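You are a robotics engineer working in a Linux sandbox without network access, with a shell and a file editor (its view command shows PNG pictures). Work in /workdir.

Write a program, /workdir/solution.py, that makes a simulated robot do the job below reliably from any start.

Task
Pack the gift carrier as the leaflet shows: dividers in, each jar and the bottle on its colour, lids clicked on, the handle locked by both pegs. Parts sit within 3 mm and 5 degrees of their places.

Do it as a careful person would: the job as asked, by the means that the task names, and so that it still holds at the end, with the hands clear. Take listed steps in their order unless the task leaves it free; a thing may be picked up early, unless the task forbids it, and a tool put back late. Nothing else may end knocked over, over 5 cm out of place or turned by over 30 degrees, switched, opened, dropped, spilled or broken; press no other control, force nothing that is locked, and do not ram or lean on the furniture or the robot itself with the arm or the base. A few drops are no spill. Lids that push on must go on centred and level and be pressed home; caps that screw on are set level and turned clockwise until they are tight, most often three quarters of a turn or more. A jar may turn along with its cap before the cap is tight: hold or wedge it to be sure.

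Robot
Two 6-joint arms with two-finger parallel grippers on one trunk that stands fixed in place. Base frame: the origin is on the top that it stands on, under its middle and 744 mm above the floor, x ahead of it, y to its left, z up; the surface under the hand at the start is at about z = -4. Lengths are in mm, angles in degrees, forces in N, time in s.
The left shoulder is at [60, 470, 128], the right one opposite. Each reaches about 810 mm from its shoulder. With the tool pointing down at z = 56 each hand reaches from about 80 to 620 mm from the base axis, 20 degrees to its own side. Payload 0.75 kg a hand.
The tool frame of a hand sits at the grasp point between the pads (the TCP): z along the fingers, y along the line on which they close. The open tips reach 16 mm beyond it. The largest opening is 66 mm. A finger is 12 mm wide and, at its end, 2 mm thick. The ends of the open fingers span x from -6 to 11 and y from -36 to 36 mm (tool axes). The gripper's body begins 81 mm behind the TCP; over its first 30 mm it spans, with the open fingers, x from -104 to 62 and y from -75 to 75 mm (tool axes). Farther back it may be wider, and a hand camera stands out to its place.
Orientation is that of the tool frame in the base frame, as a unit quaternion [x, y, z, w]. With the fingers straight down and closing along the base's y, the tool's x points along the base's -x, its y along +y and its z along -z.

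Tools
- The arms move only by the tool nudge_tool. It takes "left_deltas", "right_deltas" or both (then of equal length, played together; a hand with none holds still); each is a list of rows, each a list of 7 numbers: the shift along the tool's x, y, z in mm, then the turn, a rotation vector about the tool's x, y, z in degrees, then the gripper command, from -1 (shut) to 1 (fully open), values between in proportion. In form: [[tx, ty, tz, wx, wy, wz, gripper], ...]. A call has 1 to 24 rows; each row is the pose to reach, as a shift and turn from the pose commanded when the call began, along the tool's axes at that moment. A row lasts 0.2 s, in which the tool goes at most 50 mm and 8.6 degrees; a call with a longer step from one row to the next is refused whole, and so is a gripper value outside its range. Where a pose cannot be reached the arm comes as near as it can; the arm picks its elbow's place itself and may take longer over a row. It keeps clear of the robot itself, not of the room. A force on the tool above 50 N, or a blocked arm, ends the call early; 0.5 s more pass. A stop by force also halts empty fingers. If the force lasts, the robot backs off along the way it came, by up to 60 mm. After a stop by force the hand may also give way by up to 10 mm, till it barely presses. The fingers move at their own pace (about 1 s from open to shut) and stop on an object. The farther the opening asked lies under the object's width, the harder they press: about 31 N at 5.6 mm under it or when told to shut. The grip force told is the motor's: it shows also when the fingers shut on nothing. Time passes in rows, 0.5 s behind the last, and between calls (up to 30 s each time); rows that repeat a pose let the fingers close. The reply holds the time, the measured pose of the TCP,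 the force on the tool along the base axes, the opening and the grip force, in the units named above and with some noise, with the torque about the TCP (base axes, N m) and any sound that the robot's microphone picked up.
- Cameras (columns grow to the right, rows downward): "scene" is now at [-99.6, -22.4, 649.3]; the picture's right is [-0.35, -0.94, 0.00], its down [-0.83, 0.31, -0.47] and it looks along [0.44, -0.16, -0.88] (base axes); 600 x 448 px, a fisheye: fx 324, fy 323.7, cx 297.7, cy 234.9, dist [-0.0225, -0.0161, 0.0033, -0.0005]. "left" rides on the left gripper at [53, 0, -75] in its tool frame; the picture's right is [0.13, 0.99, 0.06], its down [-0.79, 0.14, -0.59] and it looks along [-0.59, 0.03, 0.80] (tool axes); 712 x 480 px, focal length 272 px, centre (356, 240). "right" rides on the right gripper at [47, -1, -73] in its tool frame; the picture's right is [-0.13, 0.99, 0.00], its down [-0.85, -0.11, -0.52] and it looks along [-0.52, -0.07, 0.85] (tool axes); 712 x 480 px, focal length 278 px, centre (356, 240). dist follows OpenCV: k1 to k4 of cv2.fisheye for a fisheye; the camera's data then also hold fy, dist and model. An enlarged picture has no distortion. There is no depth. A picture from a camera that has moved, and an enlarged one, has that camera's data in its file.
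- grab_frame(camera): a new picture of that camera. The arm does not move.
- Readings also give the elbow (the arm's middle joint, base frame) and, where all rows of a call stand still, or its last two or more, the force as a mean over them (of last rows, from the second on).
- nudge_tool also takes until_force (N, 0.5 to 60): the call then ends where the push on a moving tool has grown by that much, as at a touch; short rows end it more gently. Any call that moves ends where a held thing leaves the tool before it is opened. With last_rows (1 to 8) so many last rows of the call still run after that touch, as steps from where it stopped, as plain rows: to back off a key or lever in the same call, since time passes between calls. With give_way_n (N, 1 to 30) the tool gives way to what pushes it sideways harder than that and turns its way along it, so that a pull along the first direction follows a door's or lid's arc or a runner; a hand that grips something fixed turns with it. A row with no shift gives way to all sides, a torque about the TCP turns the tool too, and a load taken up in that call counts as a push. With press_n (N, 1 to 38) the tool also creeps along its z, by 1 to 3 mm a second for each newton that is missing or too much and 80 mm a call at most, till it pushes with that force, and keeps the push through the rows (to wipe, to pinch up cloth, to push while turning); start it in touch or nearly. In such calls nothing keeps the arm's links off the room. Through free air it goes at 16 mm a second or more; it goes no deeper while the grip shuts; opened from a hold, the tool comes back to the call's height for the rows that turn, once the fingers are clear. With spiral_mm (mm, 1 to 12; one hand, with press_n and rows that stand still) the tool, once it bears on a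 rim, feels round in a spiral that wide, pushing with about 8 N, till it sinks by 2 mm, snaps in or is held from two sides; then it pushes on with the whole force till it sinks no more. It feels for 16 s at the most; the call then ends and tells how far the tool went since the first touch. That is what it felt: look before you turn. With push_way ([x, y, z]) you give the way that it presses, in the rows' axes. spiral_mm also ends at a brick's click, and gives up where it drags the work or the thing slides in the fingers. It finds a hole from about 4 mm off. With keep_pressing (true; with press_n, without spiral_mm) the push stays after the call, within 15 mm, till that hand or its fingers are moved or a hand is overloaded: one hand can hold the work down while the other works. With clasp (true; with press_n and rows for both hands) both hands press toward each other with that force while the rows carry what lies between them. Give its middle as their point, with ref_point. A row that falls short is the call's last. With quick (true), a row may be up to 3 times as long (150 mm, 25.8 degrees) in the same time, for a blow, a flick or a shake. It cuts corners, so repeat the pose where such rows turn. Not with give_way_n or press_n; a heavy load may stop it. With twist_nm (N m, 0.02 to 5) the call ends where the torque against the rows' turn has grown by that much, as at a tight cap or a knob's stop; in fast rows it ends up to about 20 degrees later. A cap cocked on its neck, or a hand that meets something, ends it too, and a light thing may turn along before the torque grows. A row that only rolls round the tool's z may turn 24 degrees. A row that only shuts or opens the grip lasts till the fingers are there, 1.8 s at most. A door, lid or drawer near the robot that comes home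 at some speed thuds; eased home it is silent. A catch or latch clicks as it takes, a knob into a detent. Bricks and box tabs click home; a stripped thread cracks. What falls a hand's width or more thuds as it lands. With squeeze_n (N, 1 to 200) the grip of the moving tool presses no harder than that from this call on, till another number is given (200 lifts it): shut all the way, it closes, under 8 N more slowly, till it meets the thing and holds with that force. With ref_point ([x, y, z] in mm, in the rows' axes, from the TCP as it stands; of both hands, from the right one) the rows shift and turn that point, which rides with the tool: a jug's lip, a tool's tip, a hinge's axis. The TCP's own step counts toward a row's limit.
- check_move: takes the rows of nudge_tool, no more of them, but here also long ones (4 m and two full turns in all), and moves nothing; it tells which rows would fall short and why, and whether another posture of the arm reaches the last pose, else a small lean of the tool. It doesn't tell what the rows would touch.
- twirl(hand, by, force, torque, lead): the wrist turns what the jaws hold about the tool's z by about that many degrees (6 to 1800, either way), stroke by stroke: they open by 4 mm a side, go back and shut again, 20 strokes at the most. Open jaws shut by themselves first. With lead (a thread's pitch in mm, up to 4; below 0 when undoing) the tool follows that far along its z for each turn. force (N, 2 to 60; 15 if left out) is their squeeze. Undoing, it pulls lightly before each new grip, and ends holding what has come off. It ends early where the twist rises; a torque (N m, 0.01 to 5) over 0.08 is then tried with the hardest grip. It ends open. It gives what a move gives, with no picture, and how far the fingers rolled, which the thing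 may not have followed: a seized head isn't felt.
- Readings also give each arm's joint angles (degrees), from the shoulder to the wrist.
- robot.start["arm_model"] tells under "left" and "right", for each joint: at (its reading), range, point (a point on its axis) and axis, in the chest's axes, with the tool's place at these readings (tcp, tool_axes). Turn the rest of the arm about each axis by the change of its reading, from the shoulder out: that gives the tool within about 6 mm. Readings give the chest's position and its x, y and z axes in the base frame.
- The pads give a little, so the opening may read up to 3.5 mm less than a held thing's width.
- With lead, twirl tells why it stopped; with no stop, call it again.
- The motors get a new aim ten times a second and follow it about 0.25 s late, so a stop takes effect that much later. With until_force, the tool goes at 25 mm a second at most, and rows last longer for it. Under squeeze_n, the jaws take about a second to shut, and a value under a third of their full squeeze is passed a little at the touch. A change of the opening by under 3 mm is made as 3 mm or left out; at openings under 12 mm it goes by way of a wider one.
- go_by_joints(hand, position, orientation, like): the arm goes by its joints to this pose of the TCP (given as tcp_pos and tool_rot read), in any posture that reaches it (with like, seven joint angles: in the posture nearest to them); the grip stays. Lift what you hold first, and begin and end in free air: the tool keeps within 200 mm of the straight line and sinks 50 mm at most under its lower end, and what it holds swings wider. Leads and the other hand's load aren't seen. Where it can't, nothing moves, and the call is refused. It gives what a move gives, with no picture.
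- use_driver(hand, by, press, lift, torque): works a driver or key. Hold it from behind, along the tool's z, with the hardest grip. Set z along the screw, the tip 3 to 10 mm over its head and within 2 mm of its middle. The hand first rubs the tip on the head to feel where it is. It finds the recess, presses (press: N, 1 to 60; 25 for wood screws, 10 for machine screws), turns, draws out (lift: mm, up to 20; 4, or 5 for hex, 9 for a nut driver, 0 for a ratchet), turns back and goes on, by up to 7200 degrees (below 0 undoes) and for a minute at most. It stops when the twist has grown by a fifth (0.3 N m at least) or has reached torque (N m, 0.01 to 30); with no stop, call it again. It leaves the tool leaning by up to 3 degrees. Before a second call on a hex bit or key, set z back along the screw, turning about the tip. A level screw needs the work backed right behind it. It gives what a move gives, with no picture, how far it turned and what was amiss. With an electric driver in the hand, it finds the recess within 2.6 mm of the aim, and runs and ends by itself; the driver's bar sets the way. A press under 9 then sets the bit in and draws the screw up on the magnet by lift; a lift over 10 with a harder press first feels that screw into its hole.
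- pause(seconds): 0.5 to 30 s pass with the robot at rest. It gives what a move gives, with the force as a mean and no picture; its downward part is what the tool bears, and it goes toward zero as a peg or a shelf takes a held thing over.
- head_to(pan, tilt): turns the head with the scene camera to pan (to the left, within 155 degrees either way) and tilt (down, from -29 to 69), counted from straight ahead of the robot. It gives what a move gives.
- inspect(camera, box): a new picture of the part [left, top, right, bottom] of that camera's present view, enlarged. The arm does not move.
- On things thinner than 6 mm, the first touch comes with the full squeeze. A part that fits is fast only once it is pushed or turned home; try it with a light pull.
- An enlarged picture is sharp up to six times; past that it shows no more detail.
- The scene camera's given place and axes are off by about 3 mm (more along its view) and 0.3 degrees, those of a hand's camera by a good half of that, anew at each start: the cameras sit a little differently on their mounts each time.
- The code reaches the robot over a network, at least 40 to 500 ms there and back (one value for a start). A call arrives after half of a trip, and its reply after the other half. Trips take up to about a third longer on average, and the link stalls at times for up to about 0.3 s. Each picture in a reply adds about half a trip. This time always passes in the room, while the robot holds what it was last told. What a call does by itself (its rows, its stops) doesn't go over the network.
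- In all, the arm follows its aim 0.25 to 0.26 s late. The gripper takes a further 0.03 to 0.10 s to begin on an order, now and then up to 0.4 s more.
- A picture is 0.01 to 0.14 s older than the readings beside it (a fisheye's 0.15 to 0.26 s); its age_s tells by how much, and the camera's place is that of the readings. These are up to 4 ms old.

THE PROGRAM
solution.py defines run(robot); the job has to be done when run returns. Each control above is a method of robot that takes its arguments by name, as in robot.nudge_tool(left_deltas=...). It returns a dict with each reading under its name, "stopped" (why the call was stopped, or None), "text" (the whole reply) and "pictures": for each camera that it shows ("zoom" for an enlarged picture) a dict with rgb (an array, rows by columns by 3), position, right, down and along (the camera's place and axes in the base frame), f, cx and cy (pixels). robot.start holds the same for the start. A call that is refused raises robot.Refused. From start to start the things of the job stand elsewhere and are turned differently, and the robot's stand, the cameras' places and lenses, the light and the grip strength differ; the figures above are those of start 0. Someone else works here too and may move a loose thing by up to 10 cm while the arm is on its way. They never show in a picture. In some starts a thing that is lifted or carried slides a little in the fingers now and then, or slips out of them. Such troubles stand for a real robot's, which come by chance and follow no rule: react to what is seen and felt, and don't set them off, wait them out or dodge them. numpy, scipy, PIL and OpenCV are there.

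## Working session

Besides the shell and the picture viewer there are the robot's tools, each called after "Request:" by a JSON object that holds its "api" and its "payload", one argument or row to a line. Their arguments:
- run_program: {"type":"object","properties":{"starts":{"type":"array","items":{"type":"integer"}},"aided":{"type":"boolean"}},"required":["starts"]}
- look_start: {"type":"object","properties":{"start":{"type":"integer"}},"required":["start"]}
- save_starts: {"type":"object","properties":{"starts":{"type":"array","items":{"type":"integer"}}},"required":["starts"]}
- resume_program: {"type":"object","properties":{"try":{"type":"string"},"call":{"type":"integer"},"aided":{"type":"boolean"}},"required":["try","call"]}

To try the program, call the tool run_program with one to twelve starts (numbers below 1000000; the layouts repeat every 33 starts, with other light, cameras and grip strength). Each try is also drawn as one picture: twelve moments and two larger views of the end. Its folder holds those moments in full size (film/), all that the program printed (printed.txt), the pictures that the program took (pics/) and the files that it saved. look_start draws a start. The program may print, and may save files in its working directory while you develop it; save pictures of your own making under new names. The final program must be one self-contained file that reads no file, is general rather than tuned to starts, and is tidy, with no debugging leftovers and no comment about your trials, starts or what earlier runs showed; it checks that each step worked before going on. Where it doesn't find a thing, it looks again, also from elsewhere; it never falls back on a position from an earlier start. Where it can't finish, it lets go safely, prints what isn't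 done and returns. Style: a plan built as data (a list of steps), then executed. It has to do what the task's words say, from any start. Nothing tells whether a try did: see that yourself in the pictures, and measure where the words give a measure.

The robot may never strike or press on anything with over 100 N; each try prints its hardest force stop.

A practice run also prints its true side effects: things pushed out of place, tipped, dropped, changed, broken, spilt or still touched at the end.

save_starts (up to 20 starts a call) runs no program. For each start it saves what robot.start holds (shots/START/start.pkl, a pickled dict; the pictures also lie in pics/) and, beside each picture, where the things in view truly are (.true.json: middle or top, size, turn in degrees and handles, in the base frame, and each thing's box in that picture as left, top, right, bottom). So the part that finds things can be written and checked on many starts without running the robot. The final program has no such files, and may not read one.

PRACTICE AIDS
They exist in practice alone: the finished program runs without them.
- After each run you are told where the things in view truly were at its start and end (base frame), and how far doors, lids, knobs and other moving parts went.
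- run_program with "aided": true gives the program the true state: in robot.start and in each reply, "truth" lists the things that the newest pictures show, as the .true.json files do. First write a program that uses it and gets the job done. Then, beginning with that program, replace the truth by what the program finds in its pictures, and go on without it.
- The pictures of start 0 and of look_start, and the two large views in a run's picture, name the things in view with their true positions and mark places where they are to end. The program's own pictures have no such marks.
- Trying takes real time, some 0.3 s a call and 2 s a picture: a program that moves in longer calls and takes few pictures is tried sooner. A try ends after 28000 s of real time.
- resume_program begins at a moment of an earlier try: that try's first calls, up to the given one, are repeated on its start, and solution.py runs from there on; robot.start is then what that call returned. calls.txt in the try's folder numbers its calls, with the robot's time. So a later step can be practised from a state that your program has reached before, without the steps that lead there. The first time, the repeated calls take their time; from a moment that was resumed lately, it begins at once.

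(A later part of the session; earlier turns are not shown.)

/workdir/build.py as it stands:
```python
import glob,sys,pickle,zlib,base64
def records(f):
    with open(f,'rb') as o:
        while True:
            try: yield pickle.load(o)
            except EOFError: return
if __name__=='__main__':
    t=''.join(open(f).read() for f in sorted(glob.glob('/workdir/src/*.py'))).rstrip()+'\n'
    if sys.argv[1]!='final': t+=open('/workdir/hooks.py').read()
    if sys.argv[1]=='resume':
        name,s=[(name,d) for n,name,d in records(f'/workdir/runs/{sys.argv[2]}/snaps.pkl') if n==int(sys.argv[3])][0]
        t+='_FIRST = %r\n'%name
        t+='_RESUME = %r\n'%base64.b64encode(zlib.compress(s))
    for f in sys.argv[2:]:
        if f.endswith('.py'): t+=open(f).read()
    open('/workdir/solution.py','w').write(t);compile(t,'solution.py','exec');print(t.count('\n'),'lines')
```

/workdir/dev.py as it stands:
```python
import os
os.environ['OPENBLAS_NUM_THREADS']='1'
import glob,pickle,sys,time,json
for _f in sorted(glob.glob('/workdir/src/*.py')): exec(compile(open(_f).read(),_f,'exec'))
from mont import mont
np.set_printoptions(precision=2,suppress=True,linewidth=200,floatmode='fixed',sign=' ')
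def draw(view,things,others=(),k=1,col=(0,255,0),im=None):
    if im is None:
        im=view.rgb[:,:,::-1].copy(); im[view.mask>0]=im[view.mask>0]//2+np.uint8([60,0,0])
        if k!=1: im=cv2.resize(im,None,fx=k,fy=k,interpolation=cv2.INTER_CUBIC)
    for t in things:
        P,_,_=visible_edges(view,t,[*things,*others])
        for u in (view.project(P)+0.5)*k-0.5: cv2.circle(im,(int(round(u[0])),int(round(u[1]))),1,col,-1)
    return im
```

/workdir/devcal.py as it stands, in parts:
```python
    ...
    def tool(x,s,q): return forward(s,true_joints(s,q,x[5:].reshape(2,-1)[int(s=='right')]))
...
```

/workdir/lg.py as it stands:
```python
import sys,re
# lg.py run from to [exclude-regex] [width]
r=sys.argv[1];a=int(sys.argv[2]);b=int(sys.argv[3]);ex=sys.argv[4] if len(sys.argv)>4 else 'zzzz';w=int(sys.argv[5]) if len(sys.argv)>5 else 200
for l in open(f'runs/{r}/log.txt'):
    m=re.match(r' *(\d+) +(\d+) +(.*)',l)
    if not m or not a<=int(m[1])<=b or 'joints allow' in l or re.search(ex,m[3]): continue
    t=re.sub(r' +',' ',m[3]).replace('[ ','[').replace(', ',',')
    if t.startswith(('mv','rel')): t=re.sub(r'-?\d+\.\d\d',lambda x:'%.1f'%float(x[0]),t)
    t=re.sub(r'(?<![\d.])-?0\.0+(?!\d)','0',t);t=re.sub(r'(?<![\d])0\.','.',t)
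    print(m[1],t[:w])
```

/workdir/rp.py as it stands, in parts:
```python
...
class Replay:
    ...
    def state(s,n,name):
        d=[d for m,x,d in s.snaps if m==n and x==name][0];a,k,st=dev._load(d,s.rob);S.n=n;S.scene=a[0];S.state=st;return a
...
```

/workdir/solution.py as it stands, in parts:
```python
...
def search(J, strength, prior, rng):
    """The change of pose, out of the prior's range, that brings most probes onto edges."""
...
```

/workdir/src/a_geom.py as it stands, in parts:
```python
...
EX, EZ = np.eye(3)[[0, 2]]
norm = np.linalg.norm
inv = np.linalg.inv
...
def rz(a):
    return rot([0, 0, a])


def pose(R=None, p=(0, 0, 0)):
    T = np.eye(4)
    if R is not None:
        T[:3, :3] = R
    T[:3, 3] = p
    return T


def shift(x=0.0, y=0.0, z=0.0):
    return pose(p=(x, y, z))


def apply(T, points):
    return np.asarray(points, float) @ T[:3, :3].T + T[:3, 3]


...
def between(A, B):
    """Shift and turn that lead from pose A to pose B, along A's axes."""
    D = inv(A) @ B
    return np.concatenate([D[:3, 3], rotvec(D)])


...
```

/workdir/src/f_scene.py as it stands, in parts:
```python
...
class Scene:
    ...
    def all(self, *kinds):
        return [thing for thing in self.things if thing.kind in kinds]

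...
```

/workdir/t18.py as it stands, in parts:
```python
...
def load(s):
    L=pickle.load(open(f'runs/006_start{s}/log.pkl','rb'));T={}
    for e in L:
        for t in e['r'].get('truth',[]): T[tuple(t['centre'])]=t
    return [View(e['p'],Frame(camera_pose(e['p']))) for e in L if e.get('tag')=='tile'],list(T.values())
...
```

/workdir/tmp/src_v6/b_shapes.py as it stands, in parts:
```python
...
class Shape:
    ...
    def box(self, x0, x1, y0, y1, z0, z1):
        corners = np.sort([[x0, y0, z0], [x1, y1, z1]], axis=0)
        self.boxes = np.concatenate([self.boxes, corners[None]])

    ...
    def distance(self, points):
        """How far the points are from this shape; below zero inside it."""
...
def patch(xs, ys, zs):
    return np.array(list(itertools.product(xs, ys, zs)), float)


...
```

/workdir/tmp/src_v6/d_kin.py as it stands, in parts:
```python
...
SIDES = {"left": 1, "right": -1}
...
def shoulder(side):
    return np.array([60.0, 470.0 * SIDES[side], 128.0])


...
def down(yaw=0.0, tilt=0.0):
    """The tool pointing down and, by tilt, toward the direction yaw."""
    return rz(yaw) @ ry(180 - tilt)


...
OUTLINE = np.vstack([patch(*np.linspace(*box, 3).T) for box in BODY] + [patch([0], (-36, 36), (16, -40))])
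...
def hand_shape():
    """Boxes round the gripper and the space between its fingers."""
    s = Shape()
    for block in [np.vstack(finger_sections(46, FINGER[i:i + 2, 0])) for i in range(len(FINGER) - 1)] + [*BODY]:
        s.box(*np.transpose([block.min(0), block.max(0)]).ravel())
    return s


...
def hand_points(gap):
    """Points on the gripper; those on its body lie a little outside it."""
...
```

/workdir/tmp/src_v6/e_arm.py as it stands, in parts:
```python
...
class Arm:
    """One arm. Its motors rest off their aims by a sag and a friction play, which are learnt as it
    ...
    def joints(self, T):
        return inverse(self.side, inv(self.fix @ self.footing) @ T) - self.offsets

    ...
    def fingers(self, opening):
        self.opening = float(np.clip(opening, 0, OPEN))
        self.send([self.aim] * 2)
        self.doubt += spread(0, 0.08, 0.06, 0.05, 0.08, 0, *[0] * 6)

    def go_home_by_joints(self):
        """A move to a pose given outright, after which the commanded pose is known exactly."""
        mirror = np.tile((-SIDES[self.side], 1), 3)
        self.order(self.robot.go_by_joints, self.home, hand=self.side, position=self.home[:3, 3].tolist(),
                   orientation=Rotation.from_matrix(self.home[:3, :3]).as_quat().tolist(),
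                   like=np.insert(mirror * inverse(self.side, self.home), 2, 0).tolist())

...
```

```bash
cd /workdir && n=$(grep -n "perform peg 2" runs/044_start25/log.txt | head -1 | cut -d: -f1); sed -n "$n,\$p" runs/044_start25/log.txt | grep -v " fit \|fingers" | cut -c1-200 | head -120
```

```text
 618   950  >perform peg 2
 618   950   >take left peg@[-41, 333, -8] cost 20.8 tilt 24 [120.0, -90.0] q[-119, 0, 142, -6, 62, -11]
 619   958    mv 24 [ 310.00 -370.00  320.00] miss [-0.66 -0.89 -1.51] [-0.04  0.22 -0.11] gap 39.9
 621   965    mv 30 [-40.50 335.50  39.10] miss [-1.05 -1.86  0.07] [ 0.13  0.03  0.09] gap 26.9
 621   965    >locate left peg@[-41, 333, -8]
 623   967    mv 1 [-40.60 336.20  31.80] miss [-0.20 -0.89  1.03] [ 0.12 -0.07 -0.27] gap 26.9
 624   968    mv 4 [-40.60 336.20  13.50] miss [-0.53 -0.58  1.11] [ 0.12  0.08 -0.36] gap 26.9
 625   969    mv 1 [-40.60 336.20  13.50] miss [ 0.16  0.51 -0.11] [ 0.08 -0.16  0.02] gap 26.9
 627   973    mv 6 [-41.10 336.90  43.20] miss [ 0.17  0.62  0.30] [ 0.09 -0.00 -0.15] gap 14.0
 627   973   >set_down left
 630   987    mv 55 [117.00 -90.00  25.60] miss [-0.98 -2.49 18.06] [-0.47  0.17  2.15] gap 14.0
 630   987    >watch left
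 632   987      rel [-1.42 -3.49 30.10 -0.39  1.33  1.98] pads [-0.92 -0.32  2.61 -0.27  1.19  0.24] fix [ 0.00  0.00 -0.00  0.00 -0.00 -0.00]
 633   990    mv 4 [116.20 -92.20  35.80] miss [ 0.67 -2.60  7.61] [-0.20 -0.21  1.77] gap 14.0
 634   991    mv 2 [116.90 -94.80  43.40] miss [ 0.19 -0.80 -1.40] [-0.13 -0.23 -0.08] gap 14.0
 634   991    >let_go left
 636   994     mv 5 [117.40 -96.10  67.70] miss [ 0.75  0.33 -6.43] [ 0.23 -0.34 -0.09] gap 22.0
 636   994    >locate left peg@[120, -96, -8]
 637   994     SETBACK the peg is not where it was seen
 637   994  >recover
 639  1003   mv 35 [ 310.00  325.00  320.00] miss [ 1.71 -0.81 -5.68] [ 0.39  0.29  0.42] gap 22.0
 647  1005   scene carrier@[173,80,-7] leaflet@[442,-29,-7] rack@[197,304,-7] peg@[106,-121,11]L90
 647  1005   >search_table
 647  1005  >perform peg 2
 647  1005   >take right peg@[106, -121, 11] cost 39.6 tilt 75 [297.0, 58.0] q[86, 22, 101, -7, 72, -8]
 649  1024    mv 24 [ 105.00 -108.10   71.10] miss [ 2.85  0.38  1.55] [ 0.13 -0.46 -0.28] gap 17.8
 649  1024    >locate right peg@[106, -121, 11]
 652  1026    mv 4 [ 104.30 -108.20   51.70] miss [-1.68 -0.87 -1.67] [-0.31  0.15  0.24] gap 17.8
 653  1028    mv 1 [ 104.30 -108.20   51.70] miss [-0.54 -0.03  0.49] [ 0.11 -0.12 -0.12] gap 17.8
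 654  1029    mv 4 [ 104.40 -108.20   32.10] miss [-0.59 -1.47  0.00] [-0.08 -0.03  0.08] gap 17.8
 655  1030    mv 1 [ 104.40 -108.20   32.10] miss [-0.70 -0.94 -1.38] [-0.33  0.05  0.16] gap 17.8
 656  1031    mv 1 [ 104.40 -108.20   32.10] miss [-0.46  0.27  0.55] [ 0.09  0.14 -0.01] gap 17.8
 658  1035    mv 5 [ 104.90 -107.70   63.40] miss [-1.00 -1.24 -0.42] [ 0.02  0.13  0.10] gap 5.9
 658  1035   >hold_out right
 660  1042    mv 29 [ 289.50   49.40  163.90] miss [-3.35  0.11  3.26] [ 0.32  0.07  0.15] gap 5.9
 660  1042    >watch right
 662  1042      rel [ 2.25 -2.02  3.15  1.61  0.13 -1.33] pads [-0.81  0.24  0.59  1.89  0.14 -1.15] fix [ 0.00  0.00  0.00  0.00  0.00 -0.00]
 662  1042   >take left peg@[295, 59, 145] cost 20.7 tilt 16 [120.0, -90.0] q[-40, 19, 89, -47, 76, 104]
 663  1048    mv 14 [ 307.10   76.80  208.00] miss [ 0.82  1.53 -4.00] [ 0.59  0.31  0.10] gap 26.9
 663  1048    >locate left peg@[295, 59, 145]
 665  1048    SETBACK the peg needs another hold
 665  1048  >recover
 666  1052   mv 14 [ 310.00  325.00  320.00] miss [ 2.52 -1.20 -5.28] [-0.02  0.64 -0.37] gap 26.9
 668  1059   mv 24 [ 310.00 -370.00  320.00] miss [ 0.01  2.52 -0.50] [ 0.41  0.21 -0.13] gap 5.9
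 675  1060   scene carrier@[173,80,-7] leaflet@[442,-29,-7] rack@[197,304,-7]
 675  1060   >put_aside right
 675  1060    >set_down right
 676  1068     mv 16 [ 275.10 -264.20   48.00] miss [ 0.28 -1.15 -0.25] [ 0.01 -0.08  0.04] gap 5.9
 676  1068     >watch right
 678  1068       rel [14.08  0.87 -0.92 -0.33 -3.79  0.32] pads [-1.68  0.50  1.54  1.48  3.98 -1.04] fix [-0.00  0.00 -0.00 -0.00 -0.00  0.00]
 679  1070     mv 4 [ 274.80 -265.50   40.30] miss [ 0.12  2.14  0.20] [-0.01  0.15 -0.00] gap 5.9
 680  1072     mv 4 [ 274.30 -265.30   33.00] miss [-0.51  1.04  2.47] [ 0.23  0.17 -0.12] gap 5.9
 681  1073     mv 2 [ 273.70 -264.30   35.50] miss [-0.18  0.23 -0.07] [ 0.09  0.15  0.09] gap 5.9
 681  1073     >let_go right
 683  1076      mv 6 [ 278.90 -257.10   69.20] miss [-2.00  1.93  1.17] [ 0.24  0.33  0.25] gap 13.6
 684  1078      mv 2 [ 276.90 -255.10   61.90] miss [-0.47  1.02  1.22] [ 0.16  0.16  0.00] gap 13.6
 684  1078     >locate right peg@[264, -274, 11]
 686  1078   >search_table
 686  1078  >perform peg 2
 686  1078   >take right peg@[264, -274, 11] cost 20.7 tilt 45 [120.0, -90.0] q[46, 32, 96, -4, 97, 1]
 687  1084    mv 18 [ 277.80 -259.70   71.20] miss [-0.76  0.76  0.46] [ 0.05  0.18 -0.23] gap 17.8
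 687  1084    >locate right peg@[264, -274, 11]
 690  1086    mv 4 [ 277.20 -259.30   51.80] miss [-1.34  0.99 -0.87] [ 0.19  0.30  0.04] gap 17.8
 691  1087    mv 1 [ 277.20 -259.30   51.80] miss [-0.77  0.72  0.77] [-0.07 -0.02  0.11] gap 17.8
 692  1089    mv 5 [ 277.20 -259.60   26.80] miss [ 0.69  1.05  0.31] [-0.06  0.04 -0.03] gap 17.8
 693  1090    mv 1 [ 277.20 -259.60   26.80] miss [ 0.57  0.37 -0.80] [-0.07  0.03 -0.05] gap 17.8
 695  1094    mv 6 [ 278.60 -259.80   56.90] miss [-0.04  0.14 -0.99] [ 0.09  0.05  0.08] gap 5.9
 695  1094   >set_down right
 696  1100    mv 24 [ 130.70 -100.70   27.90] miss [ 0.16 -0.22  1.67] [ 0.17 -0.04 -0.37] gap 5.9
 696  1100    >watch right
 698  1100      rel [-0.49 -0.83 16.22 -0.61  1.43  0.54] pads [ 0.43  0.54  0.17 -1.05 -1.39 -0.10] fix [-0.00  0.00  0.00  0.00 -0.00  0.00]
 699  1102    mv 5 [ 130.40 -100.30   20.60] miss [ 0.41  0.56 -0.51] [-0.14  0.08 -0.06] gap 5.9
 700  1104    mv 5 [ 130.60 -100.10   11.90] miss [-0.23  1.41  1.60] [ 0.44  0.42 -0.33] gap 5.9
 701  1105    mv 2 [130.40 -98.70  13.60] miss [ 0.22  0.76  0.31] [ 0.19 -0.20 -0.00] gap 5.9
 701  1105    >let_go right
 703  1109     mv 6 [ 147.10 -116.10   38.80] miss [ 0.23 -0.36 -2.04] [ 0.13  0.05 -0.04] gap 13.6
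 704  1110     mv 1 [ 147.30 -116.50   39.40] miss [-0.21 -0.94 -1.50] [-0.32  0.16  0.04] gap 13.6
 704  1110    >locate right peg@[120, -88, -8]
 705  1110   >take left peg@[121, -89, -6] cost 12.1 tilt 12 seat q[-87, 42, 69, 10, 61, -46]
 706  1116    mv 24 [ 310.00 -370.00  320.00] miss [ 2.08  0.65 -3.46] [ 0.03  0.48 -0.05] gap 13.6
 708  1125    mv 38 [114.50 -82.10  40.40] miss [ 2.37  0.74 -6.80] [ 0.60 -0.26 -0.44] gap 26.9
 708  1125    >locate left peg@[121, -89, -6]
 710  1127    mv 1 [112.90 -80.50  30.30] miss [ 0.95 -0.24  0.43] [-0.12 -0.06 -0.24] gap 26.9
 711  1128    mv 3 [112.90 -80.50  13.80] miss [-1.57 -0.17 -1.13] [ 0.07  0.12 -0.06] gap 26.9
 712  1129    mv 1 [112.90 -80.50  13.80] miss [-0.97  1.04 -0.66] [ 0.05 -0.26 -0.18] gap 26.9
 713  1130    mv 1 [112.90 -80.50  13.80] miss [-0.66  0.43 -1.95] [ 0.05 -0.26 -0.18] gap 26.9
 714  1132    mv 1 [112.90 -80.50  13.80] miss [-0.58 -0.75  1.26] [ 0.03 -0.23  0.07] gap 26.9
 716  1135    mv 6 [112.40 -82.40  47.60] miss [-0.47 -0.36  1.13] [-0.22  0.10  0.03] gap 14.0
 716  1135   >pin_in left
 718  1146    mv 45 [ 153.20  229.00   36.60] miss [ 0.29 -0.68 -1.35] [-0.07  0.00  0.66] gap 14.0
 718  1146    >watch left
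 721  1146      rel [-26.15   0.13   4.19   1.23 -24.48   0.47] pads [  0.45  -0.23  -1.09  -0.96 -24.41   0.37] fix [-1.05 -0.18  0.33 -0.00 -0.01 -0.01]
 722  1151    mv 10 [ 155.60  214.90   34.20] miss [ 3.68 -1.70  9.45] [-1.92 -0.78  1.08] gap 14.0
 722  1151    SETBACK something holds the left hand back
 722  1151  >recover
 724  1156   mv 17 [ 159.30  213.20   93.60] miss [-2.83  1.51 -0.84] [ 0.45  0.15 -0.60] gap 14.0
 725  1160   mv 16 [ 310.00  325.00  320.00] miss [-1.70 -0.10 -3.88] [ 0.08 -0.03 -0.32] gap 14.0
 732  1161   scene carrier@[173,77,-7] leaflet@[442,-29,-7] rack@[197,304,-7]
 732  1161   >put_aside left
 732  1161    >set_down left
 733  1169     mv 16 [ 298.10  212.60   29.10] miss [-3.54  0.26 -0.79] [-0.07  0.20 -0.54] gap 14.0
 733  1169     >watch left
 735  1169       rel [-2.65 -2.34 12.70 -0.26  0.01 -0.32] pads [  0.02  -0.23   0.09  -0.81 -24.52   0.13] fix [-0.00  0.00 -0.00 -0.00  0.00  0.00]
 736  1171     mv 4 [ 296.20  212.80   20.90] miss [-0.80 -0.87 -1.05] [ 0.17  0.00 -0.06] gap 14.0
 737  1173     mv 4 [ 297.90  212.60   13.80] miss [-2.10 -0.73  2.14] [ 0.13  0.20 -0.21] gap 14.0
 738  1174     mv 2 [ 295.80  211.90   15.90] miss [-0.91 -0.70  0.30] [-0.02  0.02 -0.25] gap 14.0
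 738  1174     >let_go left
 740  1177      mv 4 [ 294.50  210.90   40.20] miss [-0.98 -0.85  0.09] [-0.05  0.05 -0.40] gap 22.0
 740  1177     >locate left peg@[297, 208, -8]
 741  1177   >search_table
 741  1177  >perform peg 2
 741  1177   >take left peg@[297, 208, -7] cost 11.5 tilt 12 seat q[-48, 6, 129, 2, 34, -4]
 742  1183    mv 20 [ 290.00  215.00   40.00] miss [-0.46 -1.48  0.00] [ 0.12  0.20 -0.33] gap 26.9
 742  1183    >locate left peg@[297, 208, -7]
 744  1184    mv 2 [ 289.90  215.30   30.50] miss [-0.75 -1.17 -0.01] [-0.29  0.11 -0.46] gap 26.9
 745  1186    mv 3 [ 289.90  215.30   14.10] miss [-1.02 -0.74 -0.00] [-0.16  0.05 -0.42] gap 26.9
 746  1187    mv 1 [ 289.90  215.30   14.10] miss [-0.54  0.74 -1.24] [ 0.30  0.14  0.23] gap 26.9
 747  1188    mv 1 [ 289.90  215.30   14.10] miss [-0.75  0.44 -0.93] [ 0.30  0.14  0.23] gap 26.9
 748  1189    mv 1 [ 289.90  215.30   14.10] miss [-0.34 -0.74  0.09] [-0.03 -0.11 -0.03] gap 26.9
 750  1192    mv 6 [ 289.30  214.10   44.90] miss [-1.28 -1.57  0.67] [-0.10 -0.19 -0.30] gap 14.0
```

```bash
cd /workdir && cat pics.py tru.py; ./py pics.py 044_start25 631 632 637 && ./py tru.py 044_start25 "gift carrier" 618 814 | cut -c1-120 | uniq -f1 | head -30
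```

```text
# pics.py RUN n n n : montage of raw pictures
from rp import *
r=Replay(sys.argv[1]);mont([fitw(r.pic(int(n))['rgb'][:,:,::-1],560,380) for n in sys.argv[2:]],'tmp/m.png',min(3,len(sys.argv)-2) if len(sys.argv)!=6 else 2,1)
# tru.py RUN name from to : true pose of things by call
import sys
from build import records
last=None
for n,name,k,r in records(f'runs/{sys.argv[1]}/replies.pkl'):
    if int(sys.argv[3])<=n<=int(sys.argv[4]):
        s=[(*t['centre'],t['yaw'],t['tilt'],*t['foot_top_z']) for t in r.get('truth') or [] if sys.argv[2] in t['name']]
        if s and s!=last: print(n,*['(%d %d %d y%d t%d z%d..%d)'%x for x in s])
        last=s or last
618 (173 79 13 y-82 t0 z-7..34)
630 (173 79 14 y-82 t0 z-7..35)
632 (173 79 14 y-82 t0 z-7..34)
633 (173 79 13 y-82 t0 z-7..34)
722 (173 77 13 y-82 t0 z-7..34)
758 (173 76 13 y-82 t0 z-7..34)
767 (174 74 13 y-83 t0 z-7..34)
778 (174 71 13 y-83 t0 z-7..34)
779 (174 70 13 y-83 t0 z-7..34)
792 (175 67 13 y-83 t0 z-7..34)
801 (175 61 13 y-83 t0 z-7..34)
```

View /workdir/tmp/m.png

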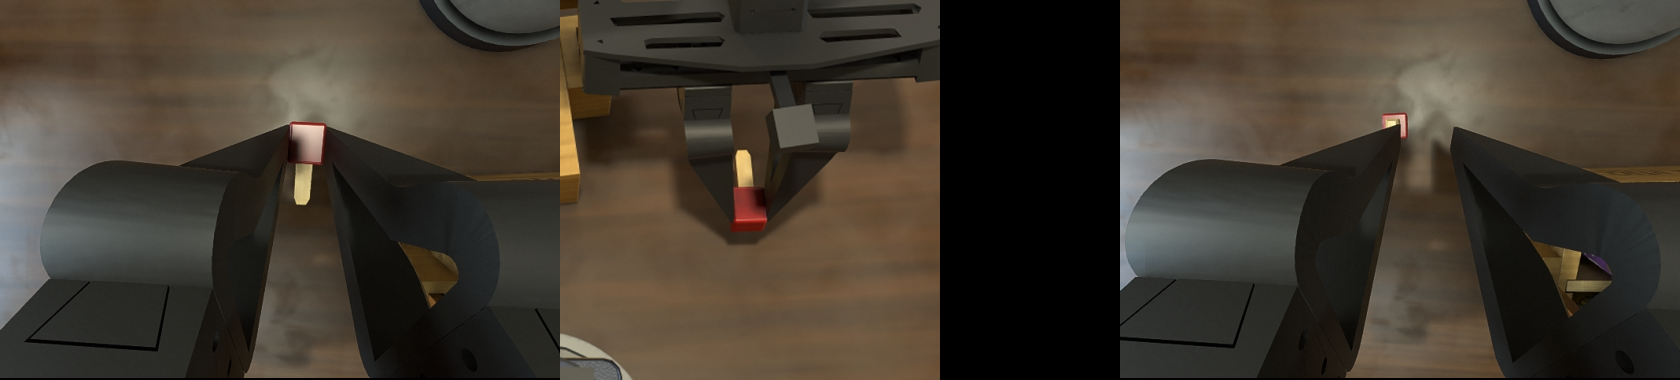

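```bash
cd /workdir && python3 lg.py 044_start25 750 814 " fit |fingers|>watch" 175
```

```text
750 mv 6 [289.3 214.1 44.9] miss [-1.3 -1.6 .7] [-.1 -.2 -.3] gap 14.0
750 >pin_in left
751 mv 19 [154.0 227.5 33.6] miss [1.2 -.3 .5] [.1 -.2 .1] gap 14.0
752 fit [752] carrier .85/256 | carrier[0 0 0 0 0 0]
754 fit [754] carrier .84/255 | frame[.6 .6 .3 0 0 .1]
754 fit [752,753,754] peg .79/97 | pads[-.3 -.2 1.8 .1 -2.0 0]
754 fit [752,753,754] peg .79/97 | pads[-.3 -.2 1.8 .1 -2.0 -.1]
754 fit [752,753,754] peg .80/97 carrier .84/538 | pads[.1 0 -.4 0 -.1 -.2] carrier[0 0 0 0 0 0] tool[-.4 -.5 -.2 0 0 0]
754 rel [-30.1 .9 -.6 .2 -2.1 .3] pads [-.1 -.2 1.4 .1 -2.1 -.3] fix [-.3 -.5 -.2 0 0 0]
755 mv 3 [155.2 218.5 35.0] miss [-2.5 -.3 -.3] [0 0 -.7] gap 14.0
756 mv 1 [155.2 218.5 35.0] miss [-1.4 -.2 -.4] [0 .2 -.1] gap 14.0
757 mv 1 [155.2 218.5 35.0] miss [.1 -.1 0] [-.1 -.1 -.2] gap 14.0
758 mv 5 [156.4 209.5 35.0] miss [-.8 3.6 -1.0] [.5 .1 0] gap 14.0
759 fit [759] carrier .84/255 | carrier[-.7 .2 0 0 0 0]
761 fit [761] carrier .84/252 | frame[.6 .6 .3 0 0 .1]
761 fit [759,760,761] peg .81/71 | pads[.1 -.1 -.4 -.1 -1.3 -.1]
761 fit [759,760,761] peg .80/71 | pads[.1 -.1 -.4 -.1 -1.4 -.1]
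761 fit [759,760,761] peg .81/68 carrier .84/517 | pads[.1 0 -.4 0 -.4 0] carrier[0 0 0 0 0 0] tool[-.2 -.3 0 0 0 0]
761 rel [-17.5 -.4 -.1 .2 -1.3 .2] pads [.1 -.3 .6 0 -3.9 -.4] fix [-.6 -.8 -.1 0 0 0]
762 mv 3 [154.7 223.0 34.2] miss [-.7 1.4 -.1] [0 -.1 .1] gap 14.0
763 mv 3 [155.5 217.0 34.2] miss [-1.3 .1 -.8] [.1 0 .2] gap 14.0
764 mv 1 [155.5 217.0 34.2] miss [1.1 0 -.1] [.1 0 .1] gap 14.0
765 mv 1 [155.5 217.0 34.2] miss [1.1 -.1 .1] [0 .1 .2] gap 14.0
766 mv 1 [155.5 217.0 34.2] miss [1.1 .2 0] [0 .1 .1] gap 14.0
767 mv 5 [156.6 208.1 34.3] miss [.1 3.6 -2.5] [.5 0 .1] gap 14.0
768 fit [768] carrier .84/254 | carrier[-2.1 -.1 0 0 0 -.1]
770 fit [770] carrier .83/250 | frame[.6 .5 .3 0 0 .2]
770 fit [768,769,770] peg .81/71 | pads[.1 0 -.3 -.1 -.5 0]
770 fit [768,769,770] peg .81/71 | pads[.1 0 -.3 -.1 -.5 0]
770 fit [768,769,770] peg .83/70 carrier .84/522 | pads[-.2 0 .7 0 1.4 -.1] carrier[0 0 0 0 0 0] tool[0 .6 .1 0 0 0]
770 rel [-19.2 .7 -3.5 .2 1.4 .3] pads [0 -.3 1.0 -.2 -2.9 -.5] fix [-.6 -.2 -.1 0 0 0]
771 mv 3 [155.3 221.3 34.6] miss [-.4 -1.1 .1] [.1 .1 -.1] gap 14.0
772 mv 2 [156.1 215.4 34.5] miss [-.2 -.7 .8] [-.1 0 -.1] gap 14.0
773 mv 1 [156.1 215.4 34.5] miss [.1 -.3 -.1] [.1 0 0] gap 14.0
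774 mv 5 [157.3 206.4 34.5] miss [-.7 3.5 -.2] [.5 .1 -.2] gap 14.0
775 fit [775] carrier .84/255 | carrier[-.4 -.1 0 0 0 0]
777 fit [777] carrier .83/251 | frame[.4 .5 .4 0 0 .2]
777 fit [775,776,777] peg .82/72 | pads[-.1 0 .1 0 -.2 .1]
777 fit [775,776,777] peg .82/72 | pads[-.1 0 .1 0 -.2 .1]
777 fit [775,776,777] peg .82/72 carrier .84/515 | pads[.1 0 -.4 0 -.5 0] carrier[0 0 0 0 0 0] tool[0 -.2 .3 0 0 0]
777 rel [-16.9 -.3 -.3 .2 -.2 -.2] pads [.1 -.3 .7 -.3 -3.6 -.4] fix [-.6 -.4 .2 0 0 0]
778 mv 3 [157.7 203.1 34.4] miss [-.4 3.1 -.6] [.4 .2 .1] gap 14.0
779 mv 4 [158.5 196.9 34.4] miss [-.1 -.3 -.4] [0 .1 .1] gap 14.0
780 mv 2 [158.3 196.6 34.0] miss [-.1 -.7 .2] [-.2 0 0] gap 14.0
782 mv 4 [155.3 219.8 35.6] miss [-1.0 .1 -.4] [0 -.1 -.1] gap 22.0
784 mv 8 [157.2 204.9 35.6] miss [-1.0 2.6 -.7] [.5 .1 -.1] gap 0
785 mv 2 [155.7 216.8 35.6] miss [.3 -.6 -.2] [.1 0 -.2] gap 0
787 fit [787] carrier .85/254 | carrier[-3.3 -.3 0 0 0 -.3]
789 fit [789] carrier .83/253 | frame[.3 .4 .4 0 0 .1]
789 >measure peg@[161,182,13] left
789 fit [787,788,789] peg .84/111 | peg[-.8 -.7 -.9 -.1 -4.1 0]
789 fit [787,788,789] peg .85/111 carrier .83/574 | peg[.1 0 0 -.3 -.6 -.4] carrier[0 0 0 0 0 0] tool[0 .2 0 0 0 -.1]
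789 MEASURED peg 2.9 4.7 [2.80 .68 -.93] [-.44 -4.65 -.45] seat [111,0]
790 mv 1 [156.7 216.6 35.6] miss [-.4 -1.1 .6] [-.1 0 0] gap 39.9
792 mv 9 [158.7 199.8 35.6] miss [.3 4.3 -.1] [.4 -.1 .2] gap 0
793 mv 2 [157.1 213.7 35.6] miss [2.2 -.1 .6] [.1 .1 -.1] gap 0
795 fit [795] carrier .85/254 | carrier[-3.2 .1 0 0 0 -.4]
797 fit [797] carrier .84/253 | frame[.6 .3 .2 0 0 .1]
797 >measure peg@[162,179,13] left
797 fit [795,796,797] peg .83/110 | peg[-.9 -.8 -1.0 -.2 -.7 -.1]
797 fit [795,796,797] peg .86/110 carrier .84/575 | peg[.6 .1 .3 -.1 -3.1 -.7] carrier[0 0 0 0 0 0] tool[-.4 .3 .1 0 0 -.1]
797 MEASURED peg 2.4 3.8 [2.29 .59 -.73] [-.32 -3.73 -.80] seat [111,0]
798 mv 1 [158.0 213.6 35.6] miss [-.5 1.1 -1.2] [0 .2 .1] gap 39.9
799 mv 1 [158.0 213.6 35.6] miss [.3 -.3 .3] [-.1 -.1 -.4] gap 39.9
801 mv 10 [160.2 194.7 35.6] miss [1.0 2.8 .1] [.3 .1 .1] gap 0
802 mv 3 [158.3 210.6 35.6] miss [0 -1.6 -.4] [-.1 -.1 -.1] gap 0
804 fit [804] carrier .85/253 | carrier[-6.2 .1 0 0 0 -.3]
806 fit [806] carrier .84/250 | frame[.7 .2 .2 0 0 .1]
806 >measure peg@[163,173,13] left
806 fit [804,805,806] peg .86/109 | peg[.1 -.3 -.9 .2 -3.4 -.6]
806 fit [804,805,806] peg .86/109 carrier .84/570 | peg[.2 -.2 .4 0 -.6 -.1] carrier[0 0 0 0 0 0] tool[-.3 -.1 0 0 0 0]
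806 MEASURED peg 1.9 4.0 [1.80 .47 -.59] [.17 -3.98 -.70] seat [111,0]
807 mv 5 [158.3 208.6 60.0] miss [.9 -.8 .9] [0 -.2 -.2] gap 39.9
808 fit [808] carrier .84/254 | carrier[.2 -.3 0 0 0 0]
810 fit [810] carrier .85/250 | frame[.4 .4 .4 0 0 .2]
810 >measure peg@[163,173,12] left
810 fit [808,809,810] peg .86/109 | peg[0 -.1 0 0 0 0]
810 fit [808,809,810] peg .86/108 carrier .84/569 | peg[.1 .2 -.1 .1 0 -.1] carrier[0 0 0 0 0 0] tool[-.2 .2 .2 0 0 -.1]
810 MEASURED peg 1.8 4.1 [1.70 .44 -.66] [.20 -4.02 -.83] seat [111,0]
810 >review last check
811 mv 17 [310.0 325.0 320.0] miss [.8 .5 1.4] [.4 0 0] gap 39.9
812 fit [812] carrier .85/257 | carrier[0 0 0 0 0 0]
813 fit [813] carrier .83/228 | frame[-.2 1.0 -.6 0 0 .1]
814 fit [814] carrier .85/250 | frame[.5 .4 .4 0 0 .2]
814 >measure jar@[152,2,3]
814 fit [812,813,814] jar .76/111 lid .82/186 | jar[.3 .2 .2 0 0 0]
814 fit [812,813,814] jar .75/111 lid .82/186 carrier .84/736 | jar[0 0 0 0 0 0] carrier[0 0 0 0 0 0]
814 MEASURED jar 1.4 0 [.26 1.38 .21] [0 .03 0] seat [-57,28]
814 >measure jar@[148,58,3]
814 fit [812,813,814] jar .76/97 lid .81/169 | jar[.3 .2 .2 0 0 0]
814 fit [812,813,814] jar .76/97 lid .80/169 carrier .84/736 | jar[0 0 0 0 0 0] carrier[0 0 0 0 0 0]
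814 MEASURED jar .5 0 [-.46 .03 .20] [-.01 .01 0] seat [0,28]
814 >measure jar@[141,115,3]
814 fit [812,813,814] jar .76/117 lid .79/182 | jar[.3 .2 .2 0 0 0]
814 fit [812,813,814] jar .77/115 lid .79/182 carrier .84/736 | jar[0 0 0 0 0 0] carrier[0 0 0 0 0 0]
814 MEASURED jar .6 0 [.58 .10 .19] [-.02 .02 0] seat [57,28]
814 >measure jar@[209,9,3]
814 fit [812,813,814] jar .76/138 lid .79/203 | jar[.3 -.3 .3 0 0 0]
814 fit [812,813,814] jar .75/138 lid .79/203 carrier .84/736 | jar[0 0 0 0 0 0] carrier[0 0 0 0 0 0]
814 MEASURED jar .5 0 [.29 .20 .29] [-.03 .02 0] seat [-57,-28]
814 >measure jar@[197,120,3]
814 fit [812,813,814] jar .76/127 lid .79/199 | jar[.2 -.1 .3 0 0 0]
814 fit [812,813,814] jar .75/127 lid .78/200 carrier .84/736 | jar[0 0 0 0 0 0] carrier[0 0 0 0 0 0]
814 MEASURED jar .6 0 [-.51 -.10 .29] [-.03 -.03 0] seat [57,-28]
814 >measure bottle@[204,65,3]
814 fit [812,813,814] bottle .78/254 | bottle[.1 .4 .5 0 0 0]
814 fit [812,813,814] bottle .78/254 carrier .84/736 | bottle[0 0 .1 0 0 0] carrier[0 0 0 0 0 0]
814 MEASURED bottle .7 0 [.30 .30 .59] [-.02 -.03 0] seat [0,-28]
814 >measure handle@[176,61,1]
814 fit [812,813,814] handle .76/468 | handle[.3 .9 -.2 .2 .1 -.2]
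814 fit [812,813,814] handle .76/467 carrier .84/731 | handle[.1 .1 .2 .1 -.1 0] carrier[0 0 0 0 0 0]
814 MEASURED handle .6 .3 [-.27 .17 .48] [.28 .07 -.12] seat [0,0]
814 >measure peg@[187,-48,12]
814 fit [812,813,814] peg .86/107 | peg[.4 -.4 .6 -.6 -4.2 .3]
814 fit [812,813,814] peg .86/107 carrier .84/731 | peg[.2 0 .2 -.1 -.8 0] carrier[0 0 0 0 0 0]
814 MEASURED peg .4 7.8 [-.24 .29 -.15] [.02 -7.74 .53] seat [-111,0]
814 >measure peg@[163,173,12]
814 fit [812,813,814] peg .86/95 | peg[-.1 .2 -.4 .2 0 .1]
814 fit [812,813,814] peg .85/95 carrier .84/732 | peg[0 0 0 .1 .2 .1] carrier[0 0 0 0 0 0]
814 MEASURED peg 1.8 3.9 [1.75 .23 -1.08] [.43 -3.83 -.60] seat [111,0]
```

```bash
cd /workdir && cat rp.py t66.py; n=$(grep -n "no clear way" runs/044_start27/log.txt | head -1 | cut -d: -f1); sed -n "$((n-14)),$((n+16))p" runs/044_start27/log.txt | grep -v " fit " | cut -c1-200
```

```text
from dev import *
from build import records
exec(compile(open('/workdir/hooks.py').read(),'hooks.py','exec'),sys.modules['dev'].__dict__)
from dev import *
import dev
S=dev._S;S.save=False;S.out='/dev/null'
class Diverged(Exception): pass
class Replay:
    Refused=RuntimeError
    def __init__(s,run):
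        s.run=run;s.R={n:(name,k,r) for n,name,k,r in records(f'runs/{run}/replies.pkl')}
        f=f"shots/{run.split('start')[1]}/start.pkl"
        s.start=s.R[0][2] if 0 in s.R else pickle.load(open(f,'rb')) if os.path.exists(f) else None
        s.snaps=list(records(f'runs/{run}/snaps.pkl')) if os.path.exists(f'runs/{run}/snaps.pkl') else []
        ns=[n for n in s.R if n and s.R[n][2]['pictures']];fs=sorted((f for f in glob.glob(f'runs/{run}/pics/*.png') if '/000_' not in f),key=lambda f:int(f.split('/')[-1].split('_')[0]))
        if len(ns)!=len(fs): print('pics',len(ns),len(fs))
        s.files=dict(zip(ns[::-1],fs[::-1]))
        s.rob=dev._Rob(s)
    def reply(s,n):
        name,k,r=s.R[n];r=dict(r);r['pictures']={c:dict(p,n=n,rgb=cv2.imread(s.files[n])[:,:,::-1].copy()) for c,p in r['pictures'].items()};return r
    def pic(s,n): return list(s.reply(n)['pictures'].values())[0]
    def __getattr__(s,name):
        def call(**k):
            if S.n+1 not in s.R or s.R[S.n+1][0]!=name: raise Diverged(name)
            return s.reply(S.n+1)
        return call
    def state(s,n,name):
        d=[d for m,x,d in s.snaps if m==n and x==name][0];a,k,st=dev._load(d,s.rob);S.n=n;S.scene=a[0];S.state=st;return a
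    def each(s,name):
        for m,x,d in s.snaps:
            if x==name: yield m,s.state(m,name)
VIEWS=[]
dev._patch(View,'__init__',None,lambda s,*a:(VIEWS.append(s),VIEWS.__delitem__(slice(0,-12))))
def crop(view,things,k=2,pad=25,others=None,gamma=.7):
    im=draw(view,things,S.scene.things if others is None else others,k)
    uv=view.project(apply(things[0].W,things[0].shape.points));a=np.clip(uv.min(0)-pad,0,view.size-40)*k;b=np.clip(uv.max(0)+pad,40,view.size)*k
    im=im[int(a[1]):int(b[1]),int(a[0]):int(b[0])];return np.ascontiguousarray((255*(im/255)**gamma).astype(np.uint8))
def fitw(im,w=460,h=400):
    k=min(w/im.shape[1],h/im.shape[0]);return cv2.resize(im,None,fx=k,fy=k,interpolation=cv2.INTER_AREA if k<1 else cv2.INTER_CUBIC)
from rp import *
import cProfile,pstats
r=Replay(sys.argv[1]);scene,step,plan,done=r.state(int(sys.argv[2]),'perform')
seat=Frame(step.seat, done[step.on] if step.on else scene.carrier)
def f():
    for t in choose(scene,step,plan,done): 
        c=plan_carry(scene,t,seat.W);print(dev._brief(c) if c.arm else c)
cProfile.run('f()','tmp/prof');pstats.Stats('tmp/prof').sort_stats('cumtime').print_stats(14)
 585   798    >measure peg@[183, -105, 19] right
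 585   798      MEASURED peg 0.4 3.2 [-0.42 -0.14 -0.47] [ 0.51 -2.87  1.31] seat [-111, 0]
 586   801    mv 5 [ 167.60 -137.40   65.60] miss [-0.07  0.26  0.26] [ 0.23 -0.02 -0.03] gap 40.0
 589   801   >measure peg@[184, -104, 18] right
 589   801     MEASURED peg 0.5 7.9 [-0.49 -0.20  0.11] [ 0.79 -7.73  1.15] seat [-111, 0]
 589   801  >perform peg 2
 589   801   >take left peg@[62, -182, -2] cost 19.0 tilt 40 seat q[-102, 60, 40, 40, 68, -78]
 590   807    mv 21 [ 310.00 -370.00  320.00] miss [-0.58 -0.06 -0.83] [-0.15 -0.10  0.14] gap 40.0
 590   807    SETBACK the left hand finds no clear way
 590   807  >recover
 598   811   scene carrier@[234,-5,-1] leaflet@[503,-74,-1] peg@[62,-182,-2] rack@[257,237,-1]
 598   811   >search_table
 598   811  >perform peg 2
 598   811   >take right peg@[62, -182, -2] cost 17.2 tilt 0 [120.0, 60.0] q[92, 3, 130, 0, 46, -56]
 599   817    fingers 27.1 26.9
 601   823    mv 25 [  50.30 -174.40   45.20] miss [ 1.21 -0.41 -0.54] [-0.07  0.23 -0.05] gap 26.9
 601   823    >locate right peg@[62, -182, -2]
 603   825    mv 1 [  51.50 -174.50   37.00] miss [-0.12  0.49  0.08] [-0.14  0.08 -0.06] gap 26.9
 604   826    mv 4 [  51.50 -174.50   19.10] miss [ 0.13 -0.07  0.50] [-0.17 -0.01 -0.04] gap 26.9
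 605   827    fingers 0.0 14.0
 606   829    mv 6 [  51.40 -175.70   48.40] miss [-0.12  0.87 -0.04] [ 0.14  0.05 -0.03] gap 14.0
 606   829   >set_down right
```

```bash
cd /workdir && cat > t73.py <<'EOF'
from rp import *
r=Replay('044_start25');scene,arm,place=r.state(627,'set_down')
thing=arm.held
pts=hand_points(14.)
for h in (45,33,25,15,0):
    T=shift(z=h)@place@inv(thing.W)@arm.tool.T
    W=apply(T,pts)
    out=[]
    for t in scene.things:
        if t is thing: continue
        d=t.shape.distance(apply(inv(t.W),W));i=d.argmin()
        if d[i]<20: out.append((t.kind,round(d[i],1),pts[i].round().tolist()))
    hd=scene.all('handle')[0]
    dense=np.vstack([patch(*[np.linspace(a,b,int((b-a)/2)+2) for a,b in box.T]) for box in hd.shape.boxes])
    loc=apply(inv(T)@hd.W,dense);d=hand_shape().distance(loc);i=d.argmin()
    print(h,T[:3,3].round(),out,'dense',d[i].round(1),loc[i].round())
print(arm.joints(T))
EOF
./py t73.py; ls exp | tail -30; sed -n 1,30p start0/pics/000_left.json | tr -d ' \n' | cut -c1-400
```

```text
45 [117.00 -90.00  56.00] [('handle', np.float64(7.0), [-25.0, 78.0, -69.0])] dense 5.1 [-27.00  76.00 -82.00]
33 [117.00 -90.00  44.00] [('handle', np.float64(8.9), [-25.0, 61.0, -69.0])] dense 0.5 [-22.00  74.00 -94.00]
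25 [117.00 -90.00  36.00] [('handle', np.float64(3.8), [-25.0, 61.0, -104.0])] dense -1.6 [-20.00  72.00 -99.00]
15 [117.00 -90.00  26.00] [('handle', np.float64(3.7), [-25.0, 61.0, -104.0])] dense -1.7 [-20.00  72.00 -99.00]
0 [117.00 -90.00  11.00] [('handle', np.float64(3.3), [-25.0, 61.0, -104.0]), ('jar', np.float64(16.6), [-10.0, 78.0, -69.0]), ('lid', np.float64(12.2), [-10.0, 78.0, -69.0])] dense -1.9 [-20.00  69.00 -99.00]
[-76.17  56.89  42.69 -22.38  87.49 -74.33]
e1.py
e2.py
e3.py
e4.py
e5.py
lib0.py
x_peg.py
{"position":[294.4,66.6,320.5],"right":[-0.1228,0.9913,-0.0462],"down":[0.8014,0.1266,0.5845],"along":[0.5853,0.0348,-0.8101],"f":272.4,"cx":356.0,"cy":240.0,"age_s":0.04}
```

```bash
cd /workdir && cat > t74.py <<'EOF'
from rp import *
r=Replay('044_start23')
for n in (613,623):
    rep=r.R[n][2]
    T=pose(Rotation.from_quat(rep['right_tool_rot']).as_matrix(),rep['right_tcp_pos'])
    at=apply(T,OUTLINE)-shoulder('right');a=at.copy();a[:,2]=np.maximum(a[:,2]+40,0);d=norm(a,axis=1)
    print(rep['right_tcp_pos'],rep['right_joint angles'])
    for i in np.argsort(d)[:4]: print('  ',OUTLINE[i],at[i].round(),d[i].round(1),np.hypot(*at[i,:2]).round())
    i=np.hypot(*at[:,:2].T).argmin();print('  nearest axis',OUTLINE[i],at[i].round(),np.hypot(*at[i,:2]).round())
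EOF
./py t74.py; grep -l "meet the robot" runs/*/log.txt | wc -l; grep -c "meet the robot" runs/03*/log.txt runs/04*/log.txt | grep -v ":0"; cat exp/e5.py | head -40
```

```text
[136.8, -356.8, 95.5] [43.0, -10.9, 0.0, 136.7, 8.7, 88.6, 17.1]
   [  0.00 -36.00  16.00] [ 83.00  76.00 -44.00] 112.6 113.0
   [  0.00 -36.00 -40.00] [ 112.00   91.00    2.00] 150.2 144.0
   [  0.00  36.00  16.00] [ 54.00 142.00 -47.00] 151.7 152.0
   [ 66.00 -14.00 -66.00] [ 66.00  98.00  60.00] 155.0 118.0
  nearest axis [  0.00 -36.00  16.00] [ 83.00  76.00 -44.00] 113.0
[137.7, -357.2, 97.1] [41.5, -5.9, 0.0, 134.5, 9.6, 92.6, 15.0]
   [  0.00 -36.00  16.00] [ 83.00  75.00 -41.00] 111.9 112.0
   [  0.00  36.00  16.00] [ 53.00 141.00 -44.00] 150.5 150.0
   [  0.00 -36.00 -40.00] [ 116.00   92.00    0.00] 153.9 148.0
   [ 66.00 -14.00 -66.00] [  77.00  102.00   63.00] 164.1 128.0
  nearest axis [  0.00 -36.00  16.00] [ 83.00  75.00 -41.00] 112.0
3
runs/036_start42/log.txt:1
runs/044_start23/log.txt:8
def run(robot):
    A={s:Arm(robot,s) for s in('left','right')}
    park={'left':pose(down(0),[330,440,280]),'right':pose(down(0),[330,-500,280])}
    for s in A: A[s].joints(park[s])
    a=A['right']
    T=pose(down(50,10),[230,-20,150])
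    for mode in range(4):
        q=inverse('right',T)
        a.joints(forward('right',q-3*np.array([1,1,-1,1,1,1])));a.joints(T)
        for i in range(45):
            q=q+.05*np.array([1,1,-1,1,1,1])
            if mode==0: a.rows([forward('right',q+[0,0,0,0,0,-3]),forward('right',q)])
            if mode==1: a.rows([forward('right',q+[0,-1.1,0,0,0,0]),forward('right',q)])
            if mode==2: a.joints(forward('right',q))
            if mode==3:
                F=forward('right',q)
                r=robot.go_by_joints(hand='right',position=F[:3,3].tolist(),orientation=Ro.from_matrix(F[:3,:3]).as_quat().tolist(),like=[*q[:2],0,*q[2:]])
                log('joints',r=slim(r))
            LOG[-1]['qc']=q.copy()
        print(LOG[-1]['r']['t'])
    save()
```

```bash
cd /workdir && cat > exp/x_body.py <<'EOF'

def run(robot):
    import pickle
    out=[]
    arms=[Arm(robot,s) for s in SIDES]
    for a in arms: a.go_home_by_joints()
    arm=arms[1]
    def probe(bearing,z,tilt,roll,g):
        u=rz(bearing)@EX;rs=np.arange(205,85,-5)
        Ts=[pose(down(bearing+180,tilt)@rz(roll),shoulder('right')*(1,1,0)+r*u+z*EZ) for r in rs]
        try: rep=robot.check_move(right_deltas=[[*between(arm.aim,T).tolist(),g] for T in Ts]);t=rep['text']
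        except robot.Refused as e: t='REFUSED '+str(e)
        out.append((bearing,z,tilt,roll,g,Ts,t))
    for opening in (66,20):
        arm.fingers(opening);g=2*opening/66-1
        for bearing in range(0,140,15):
            for z in (10,50,90,130):
                probe(bearing,z,30,180,g)
            probe(bearing,10,30,90,g)
            if opening==20:
                for z in (10,60,110):
                    probe(bearing,z,0,180,g);probe(bearing,z,0,90,g)
    pickle.dump(out,open('probe.pkl','wb'))
    print(out[0][-1][:600])
EOF
python3 build.py final exp/x_body.py
```

```text
2411 lines
```

Request:
{"api": "run_program", "payload": {
  "starts": [23],
  "aided": true
}}

```text
start 23: the program ran to its end; ended at 22 s after 164 calls; force stops 0; side effects: none; picture: runs/045_start23/film.png
truly, at the start (base frame, mm): gift carrier middle [283.0, 41.0, 13.0], turned -93.0 degrees; long divider middle [349.0, 275.0, 12.0], turned -65.0 degrees; short divider middle [313.0, 258.0, 12.0], turned 116.0 degrees; short divider middle [278.0, 241.0, 12.0], turned 116.0 degrees; star anise jar middle [493.0, -294.0, 22.0], turned -120.0 degrees; cinnamon jar middle [374.0, -216.0, 22.0], turned -100.0 degrees; cardamom jar middle [431.0, -291.0, 22.0], turned -138.0 degrees; clove jar middle [426.0, -161.0, 22.0], turned -142.0 degrees; coriander jar middle [250.0, -283.0, 22.0], turned -127.0 degrees; fish sauce bottle middle [330.0, -155.0, 38.0], turned -100.0 degrees; carrying handle middle [447.0, 208.0, 53.0], turned -87.0 degrees; locking peg middle [119.0, -354.0, -1.0], turned -68.0 degrees; locking peg middle [279.0, 388.0, -1.0], turned 72.0 degrees; jar lid middle [213.0, -134.0, -1.0], turned -79.0 degrees; jar lid middle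 [162.0, -163.0, -1.0], turned -76.0 degrees; jar lid middle [117.0, 321.0, -1.0], turned 103.0 degrees
truly, at the end (base frame, mm): gift carrier middle [283.0, 41.0, 13.0], turned -93.0 degrees; long divider middle [349.0, 275.0, 12.0], turned -65.0 degrees; short divider middle [313.0, 258.0, 12.0], turned 116.0 degrees; short divider middle [278.0, 241.0, 12.0], turned 116.0 degrees; star anise jar middle [493.0, -294.0, 22.0], turned -120.0 degrees; cinnamon jar middle [374.0, -216.0, 22.0], turned -100.0 degrees; cardamom jar middle [431.0, -291.0, 22.0], turned -138.0 degrees; clove jar middle [426.0, -161.0, 22.0], turned -142.0 degrees; coriander jar middle [250.0, -283.0, 22.0], turned -127.0 degrees; fish sauce bottle middle [330.0, -155.0, 38.0], turned -100.0 degrees; carrying handle middle [447.0, 208.0, 53.0], turned -87.0 degrees; locking peg middle [119.0, -354.0, -1.0], turned -68.0 degrees; locking peg middle [279.0, 388.0, -1.0], turned 72.0 degrees; jar lid middle [213.0, -134.0, -1.0], turned -79.0 degrees; jar lid middle [162.0, -163.0, -1.0], turned -76.0 degrees; jar lid middle [117.0, 321.0, -1.0], turned 103.0 degrees
right hand would fall short: row 20, 21, 22, 23, 24 (row 20: the arm would meet the robot's body; short by 5.0 mm and 0.0 degrees; no clear posture reaches the last pose from here)
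```

```bash
cd /workdir && cp tmp/final_v1.py solution.py && cat > t75.py <<'EOF'
import pickle,re,collections
out=pickle.load(open('runs/045_start23/probe.pkl','rb'))
tab=collections.defaultdict(list)
for b,z,tilt,roll,g,Ts,t in out:
    m=re.search(r"\(row (\d+): ([^;]*); short by ([\d.]+) mm",t)
    tab[(round(g,1),tilt,roll,z)].append('%4d%s'%(205-5*(int(m[1])-1)+float(m[3]),'' if 'body' in m[2] else '?') if m else '   R' if 'REFUSED' in t else '   -')
print('bearing',*['%4d'%b for b in range(0,140,15)])
for k in sorted(tab): print(k,*tab[k])
EOF
./py t75.py
```

```text
bearing    0   15   30   45   60   75   90  105  120  135
(-0.4, 0, 90, 10)  185  190  193  191  186  179  186  190  190  187
(-0.4, 0, 90, 60)  141  144  146  147  143  136  142  145  145  146
(-0.4, 0, 90, 110)    -    -    -    -    -    -    -    -    -  113
(-0.4, 0, 180, 10)  164  167  171  171  165  159  167  171  172  182
(-0.4, 0, 180, 60)  129  132  133  133  130  124  129  131  131  136
(-0.4, 0, 180, 110)    -    -    -    -    -    -    -    -   94  117
(-0.4, 30, 90, 10)  126  130  133  133  128  121  127  130  130  130
(-0.4, 30, 180, 10)  116  120  121  121  118  112  116  119  119  144
(-0.4, 30, 180, 50)  128  132  134  133  130  122  127  131  132  130
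(-0.4, 30, 180, 90)  128  132  134  133  130  122  127  131  131  130
(-0.4, 30, 180, 130)    -    -    -    -    -    -    -    -    -    -
(1.0, 30, 90, 10)  146  151  154  154  149  141  147  151  151  349
(1.0, 30, 180, 10)  115  116  114  116  116  111  113  113  112  366
(1.0, 30, 180, 50)  128  130  128  129  129  124  126  127  126  152
(1.0, 30, 180, 90)  128  130  128  129  129  124  126  126  126  134
(1.0, 30, 180, 130)    -    -    -    -    -    -    -    -    -    -
```

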